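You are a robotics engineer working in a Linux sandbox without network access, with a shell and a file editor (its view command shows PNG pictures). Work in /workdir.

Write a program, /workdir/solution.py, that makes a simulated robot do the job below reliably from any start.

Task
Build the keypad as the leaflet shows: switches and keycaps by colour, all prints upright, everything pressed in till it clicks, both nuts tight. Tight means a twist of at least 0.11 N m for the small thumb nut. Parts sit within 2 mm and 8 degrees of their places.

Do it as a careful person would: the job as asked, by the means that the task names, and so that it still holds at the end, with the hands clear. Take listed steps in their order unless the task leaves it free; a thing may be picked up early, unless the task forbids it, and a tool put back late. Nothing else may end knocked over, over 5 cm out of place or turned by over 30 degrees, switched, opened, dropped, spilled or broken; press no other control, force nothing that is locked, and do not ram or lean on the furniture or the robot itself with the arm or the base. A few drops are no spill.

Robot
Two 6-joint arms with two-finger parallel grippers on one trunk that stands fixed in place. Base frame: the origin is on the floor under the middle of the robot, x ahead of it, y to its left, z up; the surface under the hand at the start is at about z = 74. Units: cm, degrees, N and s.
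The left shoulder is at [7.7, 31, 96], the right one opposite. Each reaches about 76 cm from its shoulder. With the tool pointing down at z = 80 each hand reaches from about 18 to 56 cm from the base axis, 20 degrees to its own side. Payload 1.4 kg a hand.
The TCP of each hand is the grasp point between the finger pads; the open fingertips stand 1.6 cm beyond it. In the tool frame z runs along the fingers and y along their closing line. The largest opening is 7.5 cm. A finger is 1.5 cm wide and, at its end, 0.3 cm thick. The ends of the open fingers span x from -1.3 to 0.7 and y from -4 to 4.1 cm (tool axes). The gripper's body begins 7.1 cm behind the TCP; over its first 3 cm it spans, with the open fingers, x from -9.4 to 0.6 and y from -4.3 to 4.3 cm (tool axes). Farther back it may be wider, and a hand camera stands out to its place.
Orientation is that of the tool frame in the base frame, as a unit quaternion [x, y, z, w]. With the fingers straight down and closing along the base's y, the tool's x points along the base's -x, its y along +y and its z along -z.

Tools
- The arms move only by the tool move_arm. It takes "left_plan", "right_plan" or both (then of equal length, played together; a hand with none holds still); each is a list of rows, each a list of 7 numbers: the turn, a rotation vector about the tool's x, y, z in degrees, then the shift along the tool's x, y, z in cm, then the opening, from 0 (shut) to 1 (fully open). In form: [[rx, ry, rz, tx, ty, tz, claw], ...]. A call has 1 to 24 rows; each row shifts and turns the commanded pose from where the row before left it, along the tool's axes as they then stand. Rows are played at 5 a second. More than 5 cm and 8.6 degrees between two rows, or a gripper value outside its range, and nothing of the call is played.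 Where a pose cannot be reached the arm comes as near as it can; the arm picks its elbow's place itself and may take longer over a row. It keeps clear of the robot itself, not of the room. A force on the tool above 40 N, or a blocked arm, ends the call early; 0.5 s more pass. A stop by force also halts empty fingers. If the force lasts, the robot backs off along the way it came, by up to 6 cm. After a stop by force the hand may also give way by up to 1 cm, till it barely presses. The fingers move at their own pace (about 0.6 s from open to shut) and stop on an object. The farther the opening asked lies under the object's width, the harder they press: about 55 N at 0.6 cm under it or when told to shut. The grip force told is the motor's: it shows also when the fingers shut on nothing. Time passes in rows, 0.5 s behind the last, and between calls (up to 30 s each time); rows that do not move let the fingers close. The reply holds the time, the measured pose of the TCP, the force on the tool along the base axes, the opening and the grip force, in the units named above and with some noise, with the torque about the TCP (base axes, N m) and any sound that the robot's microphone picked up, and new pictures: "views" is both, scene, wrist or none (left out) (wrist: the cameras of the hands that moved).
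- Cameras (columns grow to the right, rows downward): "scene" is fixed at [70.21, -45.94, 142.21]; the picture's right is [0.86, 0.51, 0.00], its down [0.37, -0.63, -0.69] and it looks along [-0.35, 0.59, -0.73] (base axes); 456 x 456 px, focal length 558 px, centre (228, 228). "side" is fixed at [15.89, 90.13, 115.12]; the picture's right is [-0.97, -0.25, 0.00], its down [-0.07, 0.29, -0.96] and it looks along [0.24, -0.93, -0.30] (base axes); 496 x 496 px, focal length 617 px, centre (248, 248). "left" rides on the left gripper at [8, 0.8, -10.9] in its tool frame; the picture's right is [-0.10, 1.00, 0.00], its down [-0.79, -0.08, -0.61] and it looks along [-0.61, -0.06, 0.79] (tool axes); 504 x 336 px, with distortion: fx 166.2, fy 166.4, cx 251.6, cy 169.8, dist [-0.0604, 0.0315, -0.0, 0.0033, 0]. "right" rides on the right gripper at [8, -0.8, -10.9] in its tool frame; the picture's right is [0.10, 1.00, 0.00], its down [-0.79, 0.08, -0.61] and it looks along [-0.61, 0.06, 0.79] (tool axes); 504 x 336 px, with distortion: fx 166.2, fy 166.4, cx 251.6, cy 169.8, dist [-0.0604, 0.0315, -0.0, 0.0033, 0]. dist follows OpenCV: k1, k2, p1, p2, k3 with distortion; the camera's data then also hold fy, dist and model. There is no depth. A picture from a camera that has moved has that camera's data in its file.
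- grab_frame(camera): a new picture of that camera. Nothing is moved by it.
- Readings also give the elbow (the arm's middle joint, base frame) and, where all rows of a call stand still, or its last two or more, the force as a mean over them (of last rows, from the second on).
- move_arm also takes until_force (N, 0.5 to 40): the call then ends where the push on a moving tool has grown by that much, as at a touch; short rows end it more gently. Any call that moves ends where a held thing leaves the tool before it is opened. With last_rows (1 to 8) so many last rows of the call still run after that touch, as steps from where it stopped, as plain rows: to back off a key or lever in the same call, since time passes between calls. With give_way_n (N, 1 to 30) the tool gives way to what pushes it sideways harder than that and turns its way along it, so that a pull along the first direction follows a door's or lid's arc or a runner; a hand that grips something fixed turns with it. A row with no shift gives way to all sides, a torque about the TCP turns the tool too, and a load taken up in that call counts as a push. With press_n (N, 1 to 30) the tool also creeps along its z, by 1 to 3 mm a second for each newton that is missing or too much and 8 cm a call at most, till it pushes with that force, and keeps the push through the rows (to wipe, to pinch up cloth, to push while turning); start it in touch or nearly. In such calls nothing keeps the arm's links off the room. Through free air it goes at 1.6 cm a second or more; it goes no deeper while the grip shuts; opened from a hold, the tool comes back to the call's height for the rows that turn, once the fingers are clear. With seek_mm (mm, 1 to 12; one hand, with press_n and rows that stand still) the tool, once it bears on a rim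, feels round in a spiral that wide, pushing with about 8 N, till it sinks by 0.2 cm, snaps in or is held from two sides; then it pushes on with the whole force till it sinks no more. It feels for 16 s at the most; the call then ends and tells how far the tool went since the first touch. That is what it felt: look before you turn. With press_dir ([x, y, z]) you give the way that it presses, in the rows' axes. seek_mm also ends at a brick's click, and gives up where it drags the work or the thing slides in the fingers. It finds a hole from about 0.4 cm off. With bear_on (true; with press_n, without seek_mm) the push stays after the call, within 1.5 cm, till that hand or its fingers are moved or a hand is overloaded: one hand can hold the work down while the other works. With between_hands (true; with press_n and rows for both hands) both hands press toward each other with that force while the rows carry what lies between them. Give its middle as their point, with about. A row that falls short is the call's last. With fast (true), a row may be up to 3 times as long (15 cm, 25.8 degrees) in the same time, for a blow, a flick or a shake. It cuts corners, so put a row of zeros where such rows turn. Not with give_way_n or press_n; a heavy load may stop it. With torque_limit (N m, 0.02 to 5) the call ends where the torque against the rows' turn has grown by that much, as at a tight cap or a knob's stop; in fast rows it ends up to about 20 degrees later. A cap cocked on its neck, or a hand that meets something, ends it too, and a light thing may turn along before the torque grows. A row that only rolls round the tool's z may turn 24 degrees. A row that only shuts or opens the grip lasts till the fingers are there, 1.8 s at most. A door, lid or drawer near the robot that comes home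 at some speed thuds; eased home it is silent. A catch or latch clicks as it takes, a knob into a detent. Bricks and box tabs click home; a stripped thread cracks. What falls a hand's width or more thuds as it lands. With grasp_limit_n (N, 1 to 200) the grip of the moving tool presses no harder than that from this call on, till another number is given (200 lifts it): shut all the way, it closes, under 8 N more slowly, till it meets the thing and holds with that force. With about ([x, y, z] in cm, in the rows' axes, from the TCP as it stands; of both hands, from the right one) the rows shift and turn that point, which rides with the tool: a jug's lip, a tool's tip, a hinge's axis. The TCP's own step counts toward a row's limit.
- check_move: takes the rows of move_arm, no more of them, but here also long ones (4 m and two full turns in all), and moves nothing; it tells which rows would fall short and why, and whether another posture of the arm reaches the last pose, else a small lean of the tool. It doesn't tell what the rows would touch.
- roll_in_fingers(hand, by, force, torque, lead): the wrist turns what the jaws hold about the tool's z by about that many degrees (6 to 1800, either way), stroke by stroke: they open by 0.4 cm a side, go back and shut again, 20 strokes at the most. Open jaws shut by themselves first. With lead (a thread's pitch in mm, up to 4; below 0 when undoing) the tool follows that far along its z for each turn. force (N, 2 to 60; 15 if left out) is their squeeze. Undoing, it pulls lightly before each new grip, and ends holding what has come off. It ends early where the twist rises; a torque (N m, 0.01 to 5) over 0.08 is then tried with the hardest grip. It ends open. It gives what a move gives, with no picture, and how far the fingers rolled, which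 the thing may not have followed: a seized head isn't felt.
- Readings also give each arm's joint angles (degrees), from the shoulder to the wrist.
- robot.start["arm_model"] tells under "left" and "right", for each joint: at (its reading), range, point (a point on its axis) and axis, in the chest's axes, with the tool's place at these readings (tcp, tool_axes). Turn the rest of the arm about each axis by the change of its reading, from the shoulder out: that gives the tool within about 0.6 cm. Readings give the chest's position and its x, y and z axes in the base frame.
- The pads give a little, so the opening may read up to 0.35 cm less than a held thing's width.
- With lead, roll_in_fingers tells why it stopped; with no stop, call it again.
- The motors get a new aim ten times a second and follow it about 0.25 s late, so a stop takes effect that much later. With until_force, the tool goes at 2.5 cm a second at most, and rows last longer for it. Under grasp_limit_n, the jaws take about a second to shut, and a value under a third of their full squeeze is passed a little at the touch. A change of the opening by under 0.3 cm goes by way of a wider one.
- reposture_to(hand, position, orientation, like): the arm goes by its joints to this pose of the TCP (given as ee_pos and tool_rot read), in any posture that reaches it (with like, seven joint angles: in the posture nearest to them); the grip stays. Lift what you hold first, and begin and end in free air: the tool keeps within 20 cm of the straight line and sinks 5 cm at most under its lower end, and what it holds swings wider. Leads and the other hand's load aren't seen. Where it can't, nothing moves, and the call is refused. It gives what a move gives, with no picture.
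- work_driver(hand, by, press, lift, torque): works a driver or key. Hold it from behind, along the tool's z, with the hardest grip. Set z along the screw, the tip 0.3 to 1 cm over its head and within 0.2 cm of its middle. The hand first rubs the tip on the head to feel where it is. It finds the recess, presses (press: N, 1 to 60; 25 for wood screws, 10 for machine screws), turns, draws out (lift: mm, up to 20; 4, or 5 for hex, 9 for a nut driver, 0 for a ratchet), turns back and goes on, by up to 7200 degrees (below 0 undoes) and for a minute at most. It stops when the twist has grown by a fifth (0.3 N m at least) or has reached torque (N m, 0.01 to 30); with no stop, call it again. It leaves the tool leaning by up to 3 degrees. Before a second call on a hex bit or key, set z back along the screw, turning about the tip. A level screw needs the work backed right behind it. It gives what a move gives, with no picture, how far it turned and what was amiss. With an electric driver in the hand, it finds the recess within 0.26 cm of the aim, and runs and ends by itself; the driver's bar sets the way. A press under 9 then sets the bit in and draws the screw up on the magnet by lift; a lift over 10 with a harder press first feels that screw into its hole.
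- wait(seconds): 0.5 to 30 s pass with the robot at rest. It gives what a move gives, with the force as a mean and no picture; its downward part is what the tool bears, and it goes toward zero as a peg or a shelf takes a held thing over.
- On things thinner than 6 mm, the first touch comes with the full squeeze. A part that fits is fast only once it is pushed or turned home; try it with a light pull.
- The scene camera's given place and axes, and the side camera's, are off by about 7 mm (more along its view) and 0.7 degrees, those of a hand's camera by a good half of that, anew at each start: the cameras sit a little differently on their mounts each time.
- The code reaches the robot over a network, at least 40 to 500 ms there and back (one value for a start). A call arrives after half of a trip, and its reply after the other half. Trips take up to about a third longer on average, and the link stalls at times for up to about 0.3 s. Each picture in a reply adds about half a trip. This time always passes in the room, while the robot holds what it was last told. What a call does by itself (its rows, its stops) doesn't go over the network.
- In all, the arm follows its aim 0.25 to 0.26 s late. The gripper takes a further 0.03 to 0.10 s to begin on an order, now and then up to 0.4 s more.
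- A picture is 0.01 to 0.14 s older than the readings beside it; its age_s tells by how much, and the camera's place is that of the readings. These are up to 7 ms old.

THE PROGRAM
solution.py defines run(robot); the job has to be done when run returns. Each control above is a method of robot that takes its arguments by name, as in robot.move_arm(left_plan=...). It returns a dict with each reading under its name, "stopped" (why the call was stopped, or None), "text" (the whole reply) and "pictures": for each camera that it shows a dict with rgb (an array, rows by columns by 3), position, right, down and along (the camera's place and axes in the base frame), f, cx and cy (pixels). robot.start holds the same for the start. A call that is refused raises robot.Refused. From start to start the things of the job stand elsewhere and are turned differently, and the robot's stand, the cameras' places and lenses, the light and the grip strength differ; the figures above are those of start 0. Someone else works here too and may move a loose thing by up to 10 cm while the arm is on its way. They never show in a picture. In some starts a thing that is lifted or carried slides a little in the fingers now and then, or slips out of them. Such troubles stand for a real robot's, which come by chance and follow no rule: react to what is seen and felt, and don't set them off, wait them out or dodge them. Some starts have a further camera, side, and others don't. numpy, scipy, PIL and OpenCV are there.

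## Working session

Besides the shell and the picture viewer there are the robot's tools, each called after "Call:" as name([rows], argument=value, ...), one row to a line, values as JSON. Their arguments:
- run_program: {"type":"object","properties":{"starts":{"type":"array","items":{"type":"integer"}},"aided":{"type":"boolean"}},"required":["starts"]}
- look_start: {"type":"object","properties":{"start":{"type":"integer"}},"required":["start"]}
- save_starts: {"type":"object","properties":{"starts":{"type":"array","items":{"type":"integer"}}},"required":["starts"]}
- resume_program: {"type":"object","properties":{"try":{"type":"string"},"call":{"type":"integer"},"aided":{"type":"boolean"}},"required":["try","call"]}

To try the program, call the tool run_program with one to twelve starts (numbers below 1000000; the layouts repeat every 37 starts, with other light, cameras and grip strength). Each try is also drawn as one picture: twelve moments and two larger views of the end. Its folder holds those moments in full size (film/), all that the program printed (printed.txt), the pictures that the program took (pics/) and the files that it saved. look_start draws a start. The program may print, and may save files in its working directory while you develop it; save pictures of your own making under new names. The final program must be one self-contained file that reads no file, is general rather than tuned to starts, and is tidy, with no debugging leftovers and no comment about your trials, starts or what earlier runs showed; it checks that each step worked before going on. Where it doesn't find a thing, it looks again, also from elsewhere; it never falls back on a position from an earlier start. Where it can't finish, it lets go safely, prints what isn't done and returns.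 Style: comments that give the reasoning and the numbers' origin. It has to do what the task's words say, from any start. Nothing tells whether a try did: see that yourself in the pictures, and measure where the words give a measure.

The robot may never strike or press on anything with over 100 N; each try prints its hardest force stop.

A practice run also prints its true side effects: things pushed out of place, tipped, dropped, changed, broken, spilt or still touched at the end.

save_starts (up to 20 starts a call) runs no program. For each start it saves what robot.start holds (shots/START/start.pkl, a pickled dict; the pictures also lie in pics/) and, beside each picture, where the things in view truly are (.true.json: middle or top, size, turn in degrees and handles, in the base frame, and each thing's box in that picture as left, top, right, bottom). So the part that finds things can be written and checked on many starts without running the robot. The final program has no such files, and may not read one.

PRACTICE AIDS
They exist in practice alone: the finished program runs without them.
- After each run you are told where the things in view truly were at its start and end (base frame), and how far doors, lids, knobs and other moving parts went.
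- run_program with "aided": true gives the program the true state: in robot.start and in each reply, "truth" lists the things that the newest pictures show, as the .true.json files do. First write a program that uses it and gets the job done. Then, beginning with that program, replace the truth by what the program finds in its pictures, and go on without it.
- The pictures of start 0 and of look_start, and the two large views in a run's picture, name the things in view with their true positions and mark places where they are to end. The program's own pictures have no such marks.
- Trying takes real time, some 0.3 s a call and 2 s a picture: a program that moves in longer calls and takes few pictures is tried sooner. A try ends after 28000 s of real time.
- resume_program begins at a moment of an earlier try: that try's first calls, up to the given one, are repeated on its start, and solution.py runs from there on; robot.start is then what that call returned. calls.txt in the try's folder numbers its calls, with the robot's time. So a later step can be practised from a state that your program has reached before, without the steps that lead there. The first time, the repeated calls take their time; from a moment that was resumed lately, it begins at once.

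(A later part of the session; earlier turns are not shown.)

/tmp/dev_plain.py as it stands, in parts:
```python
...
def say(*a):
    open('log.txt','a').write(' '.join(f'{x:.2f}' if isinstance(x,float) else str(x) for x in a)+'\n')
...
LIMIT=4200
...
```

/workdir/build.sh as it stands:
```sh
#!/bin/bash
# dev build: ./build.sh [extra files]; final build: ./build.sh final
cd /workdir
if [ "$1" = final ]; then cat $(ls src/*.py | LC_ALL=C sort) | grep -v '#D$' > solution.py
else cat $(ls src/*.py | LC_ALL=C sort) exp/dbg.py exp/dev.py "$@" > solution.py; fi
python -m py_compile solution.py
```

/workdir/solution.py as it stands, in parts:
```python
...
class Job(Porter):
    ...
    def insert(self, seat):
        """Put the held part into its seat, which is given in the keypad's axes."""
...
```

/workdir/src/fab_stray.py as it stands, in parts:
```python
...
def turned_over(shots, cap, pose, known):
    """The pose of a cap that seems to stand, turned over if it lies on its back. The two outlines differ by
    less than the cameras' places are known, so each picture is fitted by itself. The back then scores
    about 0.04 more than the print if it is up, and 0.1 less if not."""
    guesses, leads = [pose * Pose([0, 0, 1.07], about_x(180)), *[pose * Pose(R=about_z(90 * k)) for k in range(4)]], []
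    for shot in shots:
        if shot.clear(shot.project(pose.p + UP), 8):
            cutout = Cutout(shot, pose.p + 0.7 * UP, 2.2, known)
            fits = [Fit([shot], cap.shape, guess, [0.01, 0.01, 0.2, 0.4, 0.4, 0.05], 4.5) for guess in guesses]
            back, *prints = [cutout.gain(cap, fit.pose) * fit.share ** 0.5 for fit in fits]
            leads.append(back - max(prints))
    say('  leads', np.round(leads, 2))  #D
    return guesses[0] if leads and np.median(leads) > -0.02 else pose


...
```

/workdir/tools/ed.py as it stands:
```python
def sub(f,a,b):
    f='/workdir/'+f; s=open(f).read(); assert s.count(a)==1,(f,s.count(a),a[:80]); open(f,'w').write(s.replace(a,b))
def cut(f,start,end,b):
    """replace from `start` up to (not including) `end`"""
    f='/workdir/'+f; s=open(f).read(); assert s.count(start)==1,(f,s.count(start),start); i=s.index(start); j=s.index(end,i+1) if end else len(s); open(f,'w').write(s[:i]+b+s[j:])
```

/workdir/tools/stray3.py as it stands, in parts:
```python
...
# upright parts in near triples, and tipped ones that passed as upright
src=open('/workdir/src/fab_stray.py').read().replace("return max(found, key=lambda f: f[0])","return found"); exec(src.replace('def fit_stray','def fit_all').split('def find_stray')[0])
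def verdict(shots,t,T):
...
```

```bash
cd /workdir && python - <<'E'
import sys; sys.path.insert(0,'tools')
from ed import *
sub('src/fab_stray.py','''    about 0.04 more than the print if it is up, and 0.1 less if not."""''','''    about 0.04 more than the print if it is up, and 0.1 less if not. In doubt the cap is left as it is,
    since it gets another look if it does not fit its stem."""''')
sub('src/fab_stray.py','np.median(leads) > -0.02','np.median(leads) > 0.02')
E
./build.sh && timeout 100 python tools/smoke.py 1 2>&1 | tail -8; ./build.sh final; python /tmp/lint.py | grep -v "unused local"; diff solution.py old/solution_039.py; grep -n "say(\|note(\|open(\|truth\|#D\|pickle\|START\b\|import " solution.py; wc solution.py; tail -45 solution.py
```

```text
attrs never read set()
2630 lines
1222,1236d1221
< def turned_over(shots, cap, pose, known):
<     """The pose of a cap that seems to stand, turned over if it lies on its back. The two outlines differ by
<     less than the cameras' places are known, so each picture is fitted by itself. The back then scores
<     about 0.04 more than the print if it is up, and 0.1 less if not. In doubt the cap is left as it is,
<     since it gets another look if it does not fit its stem."""
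<     guesses, leads = [pose * Pose([0, 0, 1.07], about_x(180)), *[pose * Pose(R=about_z(90 * k)) for k in range(4)]], []
<     for shot in shots:
<         if shot.clear(shot.project(pose.p + UP), 8):
<             cutout = Cutout(shot, pose.p + 0.7 * UP, 2.2, known)
<             fits = [Fit([shot], cap.shape, guess, [0.01, 0.01, 0.2, 0.4, 0.4, 0.05], 4.5) for guess in guesses]
<             back, *prints = [cutout.gain(cap, fit.pose) * fit.share ** 0.5 for fit in fits]
<             leads.append(back - max(prints))
<     return guesses[0] if leads and np.median(leads) > 0.02 else pose
< 
< 
1804,1807c1789
<         known = self.scenery(but=thing)
<         score, pose = fit_stray(shots, thing, foot, known)
<         if thing.kind == 'cap' and pose and pose.tilt < 30 and pose.p[2] < TABLE + 0.5:
<             pose = turned_over(shots, thing, standing(*pose.p[:2], pose.yaw), known)
---
>         score, pose = fit_stray(shots, thing, foot, self.scenery(but=thing))
1915,1916d1896
<         if thing.kind == 'cap' and thing.name in self.dropped:
<             thing.sure = False      # it may be on its back, which is worth another look before each try
2080,2088d2059
<     def forget_twin(self, kind, colour):
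<         """From afar a switch and the cap of its colour can pass for each other. So while one of them
<         is missing, the other has to be found anew, unless it is beyond doubt."""
<         for thing in list(self.world.things):
<             if {thing.kind, kind} == {'switch', 'cap'} and thing.colour == colour and not thing.sure \
<                     and (kind, colour) in self.missing():
<                 self.world.drop(thing)
<                 self.clues.insert(0, thing.pose.p)
< 
2094d2064
<         self.forget_twin(kind, colour)
2107d2076
<                 self.forget_twin(kind, colour)
14:import copy
15:import re
16:from collections import namedtuple
17:from contextlib import contextmanager, suppress
18:from itertools import groupby, product
20:import cv2
21:import numpy as np
22:from scipy import fft, ndimage
23:from scipy.linalg import block_diag
24:from scipy.spatial.transform import Rotation
481:    def note(self, reply):
540:        self.note(start)
544:    def note(self, reply):
551:        self.ear.note(reply)
613:            self.note(self.robot.move_arm(**{self.name + '_plan': rows[k:k + 24]}, views='none', **options))
647:        self.ear.note(reply)
654:                self.note(self.robot.reposture_to(hand=self.name, position=self.aim.p.tolist(),
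695:        self.note(self.robot.move_arm(**{self.name + '_plan': [[0] * 6 + [self.claw]]}, views='wrist'))
  2629  17675 139656 solution.py
            arm.follow([free[0].moved(stud.offset + 0.4 * miss)])
        if norm((start.p - arm.tool.p)[:2]) < 0.45:
            return True
        stud.offset[:2], stud.hurry = 0, False      # a finger that lags can hook on the shaft next to the nut
        return False

    def twist(self, arm, nut, opening):
        """Take a new grip and twist slowly: a tight nut stops the wrist again at once. The task asks for
        0.11 N m; the stop is at 0.2, which the thread bears well."""
        start, axis = arm.aim, Pose(arm.aim(arm.tool.inv()(nut.p)))
        back = 16 if wrap(np.degrees(np.arctan2(-start.R[0, 1], start.R[1, 1])) - arm.bearing(start.p)) < 0 else 0
        turns = [axis * Pose(R=about_z(angle)) * axis.inv() * start for angle in range(back, back - 21, -2)]
        arm.grip(opening)
        arm.follow(turns[:1])
        arm.grip(0, grasp_limit_n=200)
        arm.follow(turns, torque_limit=0.2)
        return 'torque' in str(arm.reply['stopped'])

    def slacken(self, stud):
        """Turn a nut back by up to a quarter turn, which frees the plate under it."""
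        grasps = self.stroke(stud)
        arm, grasps = grasps[0].arm, grasps[max(0, len(grasps) // 2 - 6):][:12][::-1]
        nut = self.hover(grasps[0], stud.seat)
        path = [arm.reach(grasp.at(nut)) for grasp in grasps]
        self.lower(arm, grasps[0].at(nut))
        arm.grip(0, grasp_limit_n=200)
        stud.tight, stud.turned = False, 2000
        arm.play([joints + arm.lead(joints, -5 * UP) for joints in path])
        arm.push(-1.5 * UP)
        arm.grip(grasps[0].opening)
        arm.rise(HOVER)


def run(robot):
    job = Job(robot)
    try:
        job.build()
        print('The keypad is built: all catches hold and both nuts are tight.')
    except (Trouble, Failure, robot.Refused) as failure:
        job.free_hand()
        undone = [f'{colour} {kind}' for kind, colour, _ in job.todo] + ['tightening a nut' for s in job.studs if not s.tight]
        print(f'Not finished: {failure}. Still to do:', ', '.join(undone) or 'pressing home what is loose')
    if job.busy:
        with suppress(Trouble):
            job.park(job.busy)
```

```bash
cd /workdir && cat tools/smoke.py | cut -c1-200 | head -70; ./build.sh; (timeout 200 python -u tools/smoke.py 1 > /tmp/smoke.out 2>&1; echo rc $? >> /tmp/smoke.out) ; ./build.sh final; tail -n 15 /tmp/smoke.out | cut -c1-200; wc -l /tmp/smoke.out
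```

```text
"""Runs the job's logic on a stand-in robot with random outcomes, only to catch Python errors."""
import sys,os,random,types,pickle
os.makedirs('/tmp/smoke_start1',exist_ok=True); os.chdir('/tmp/smoke_start1'); open('log.txt','w')
exec(open('/workdir/solution.py').read())
seed=int(sys.argv[1]); random.seed(seed); R=random.random
D=pickle.load(open('/workdir/runs/026_start74/dev.pkl','rb')); st=pickle.load(open('/workdir/shots/0/start.pkl','rb')); st.update(D['model'])
class Robot:
    class Refused(Exception): pass
    def __init__(s):
        s.start=st; s.state=dict(st); s.aim={n:Pose(st[n+'_ee_pos'],Rotation.from_quat(st[n+'_tool_rot']).as_matrix()) for n in('left','right')}; s.job=None
    def move_arm(s,views=None,**kw):
        n='left' if 'left_plan' in kw else 'right'; rows=kw[n+'_plan']; assert 0<len(rows)<=24; f=3 if kw.get('fast') else 1
        for r in rows:
            assert norm(r[:3])<=8.6*f and norm(r[3:6])<=5*f and 0<=r[6]<=1,r
            s.aim[n]=s.aim[n]*Pose(r[3:6],turn(np.radians(r[:3])))
        fr=sys._getframe(); names=[]
        while fr: names.append(fr.f_code.co_name); (fr.f_code.co_name=='close_on') and setattr(s,'w',fr.f_locals['grasp'].width-0.1); fr=fr.f_back
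        j=s.job; w=rows[-1][6]*7.5
        if w==0: w=s.w if ('close_on' in names or j.hold) else (1.45 if R()<0.9 else 0) if ('run_down' in names or 'slacken' in names) else 0
        if 'tap' in names and R()<0.04: w=random.choice([0,1.0,2.5])
        text=''
        if ('press_in' in names or 'poke' in names and 'press' in names) and (j.hold.thing.kind not in('board','plate','nut') if j.hold else True) and R()<0.35 and (j.loose>0 or 'mend' not in names): 
        if ('let_go' in names or 'poke' in names) and 'rise' in names and j.seated and R()<0.03: text='heard: pop'
        stop='the torque grew' if kw.get('torque_limit') and R()<0.7 else None
        P=s.aim[n]; a=[a for a in j.arms if a.name==n][0]; q=list(s.state[n+'_joint angles']); jj=a.chain.inverse(P,a.joints)[0]
        for k,i in enumerate(Chain.JOINTS): q[i]=jj[k]
        if 'tap' in names: P=P.raised(1.0+(-0.3 if R()<0.3 else 0.05)); P=Pose([*P.p[:2],s.tz+(-0.35 if R()<0.3 else -0.05)],P.R) if hasattr(s,'tz') else P
        s.state.update({n+'_ee_pos':P.p,n+'_tool_rot':Rotation.from_matrix(P.R).as_quat(),n+'_joint angles':q,n+'_grip_width':w,'text':text,'stopped':stop}); return dict(s.state)
    def check_move(s,**kw): return {**s.state,'text':''}
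    def reposture_to(s,hand,position,orientation,like):
        s.aim[hand]=Pose(position,Rotation.from_quat(orientation).as_matrix()); return {**s.state,'text':''}
rob=Robot(); rob.state['time_s']=0
_t=Tapper.__init__
def ti(s,hold,goal,f): rob.tz=goal.p[2]; _t(s,hold,goal,f)
Tapper.__init__=ti
def survey(j):
    rob.job=j; j.world=types.SimpleNamespace(things=[],add=lambda t:j.world.things.append(t),drop=lambda t:t in j.world.things and j.world.things.remove(t))
    te=j.terrain; te.bound=te.likely=te.roof=te.bound*0+TABLE; te.edge=15
    for k,c,p,Rm,v,_ in D['shots'][13]['things']:
        t=j.pad if k=='base' else Thing(k,Pose(),c); t.pose=Pose(p,Rm); t.sure=True; j.world.things.append(t)
Job.survey=survey
shot=types.SimpleNamespace(long={},slip=np.zeros(6))
Job.look=lambda j,arm,thing=None,load=None:(shot,R()<0.97)
def confirm(j,t,s,shown): t.sure=True; return True
Job.confirm=confirm
def search(j,place,turn=0):
    if R()<0.6: return [shot]
    for k,c in j.missing(): t=Thing(k,standing(33+10*R(),20),c); t.sure=True; j.world.things.append(t)
Job.search=search
Job.spot_stray=lambda j,k,c,s: Stray(k,c,Pose([35,15,74.8],about_z(360*R())@about_x(random.choice([90,100,140,180])))) if R()<0.6 else None
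Hold.fit=lambda h,s,sl=0:types.SimpleNamespace(pose=h.pose,share=0.9 if R()<0.97 else 0)
Job.check_level=lambda j,p:None
_c=Planner.cramp
Planner.cramp=lambda p:_c(p) if R()<0.85 else 30
dump=lambda j:None
face_match=lambda *a:None if R()<0.3 else 0.9
run(rob)
The orange switch is in its place.
The red switch is in its place.
The white switch is in its place.
The blue cap is in its place.
The green cap is in its place.
The yellow cap is in its place.
The orange cap is in its place.
Trying again: the red cap has caught on something.
The red cap is in its place.
Trying again: the white cap has slipped.
The white cap is in its place.
The black knob is in its place.
The black knob is in its place.
The keypad is built: all catches hold and both nuts are tight.
rc 0
30 /tmp/smoke.out
```

```bash
cd /workdir && ./build.sh final && python /tmp/lint.py | grep -v "unused local"; grep -c "say(\|truth\|#D\|pickle\|open(\|LIMIT" solution.py; diff solution.py old/solution_039.py | grep -c '^[<>]'; python -c "import solution; print(callable(solution.run))"; tail -13 solution.py
```

```text
attrs never read set()
2630 lines
0
33
True

def run(robot):
    job = Job(robot)
    try:
        job.build()
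        print('The keypad is built: all catches hold and both nuts are tight.')
    except (Trouble, Failure, robot.Refused) as failure:
        job.free_hand()
        undone = [f'{colour} {kind}' for kind, colour, _ in job.todo] + ['tightening a nut' for s in job.studs if not s.tight]
        print(f'Not finished: {failure}. Still to do:', ', '.join(undone) or 'pressing home what is loose')
    if job.busy:
        with suppress(Trouble):
            job.park(job.busy)
```

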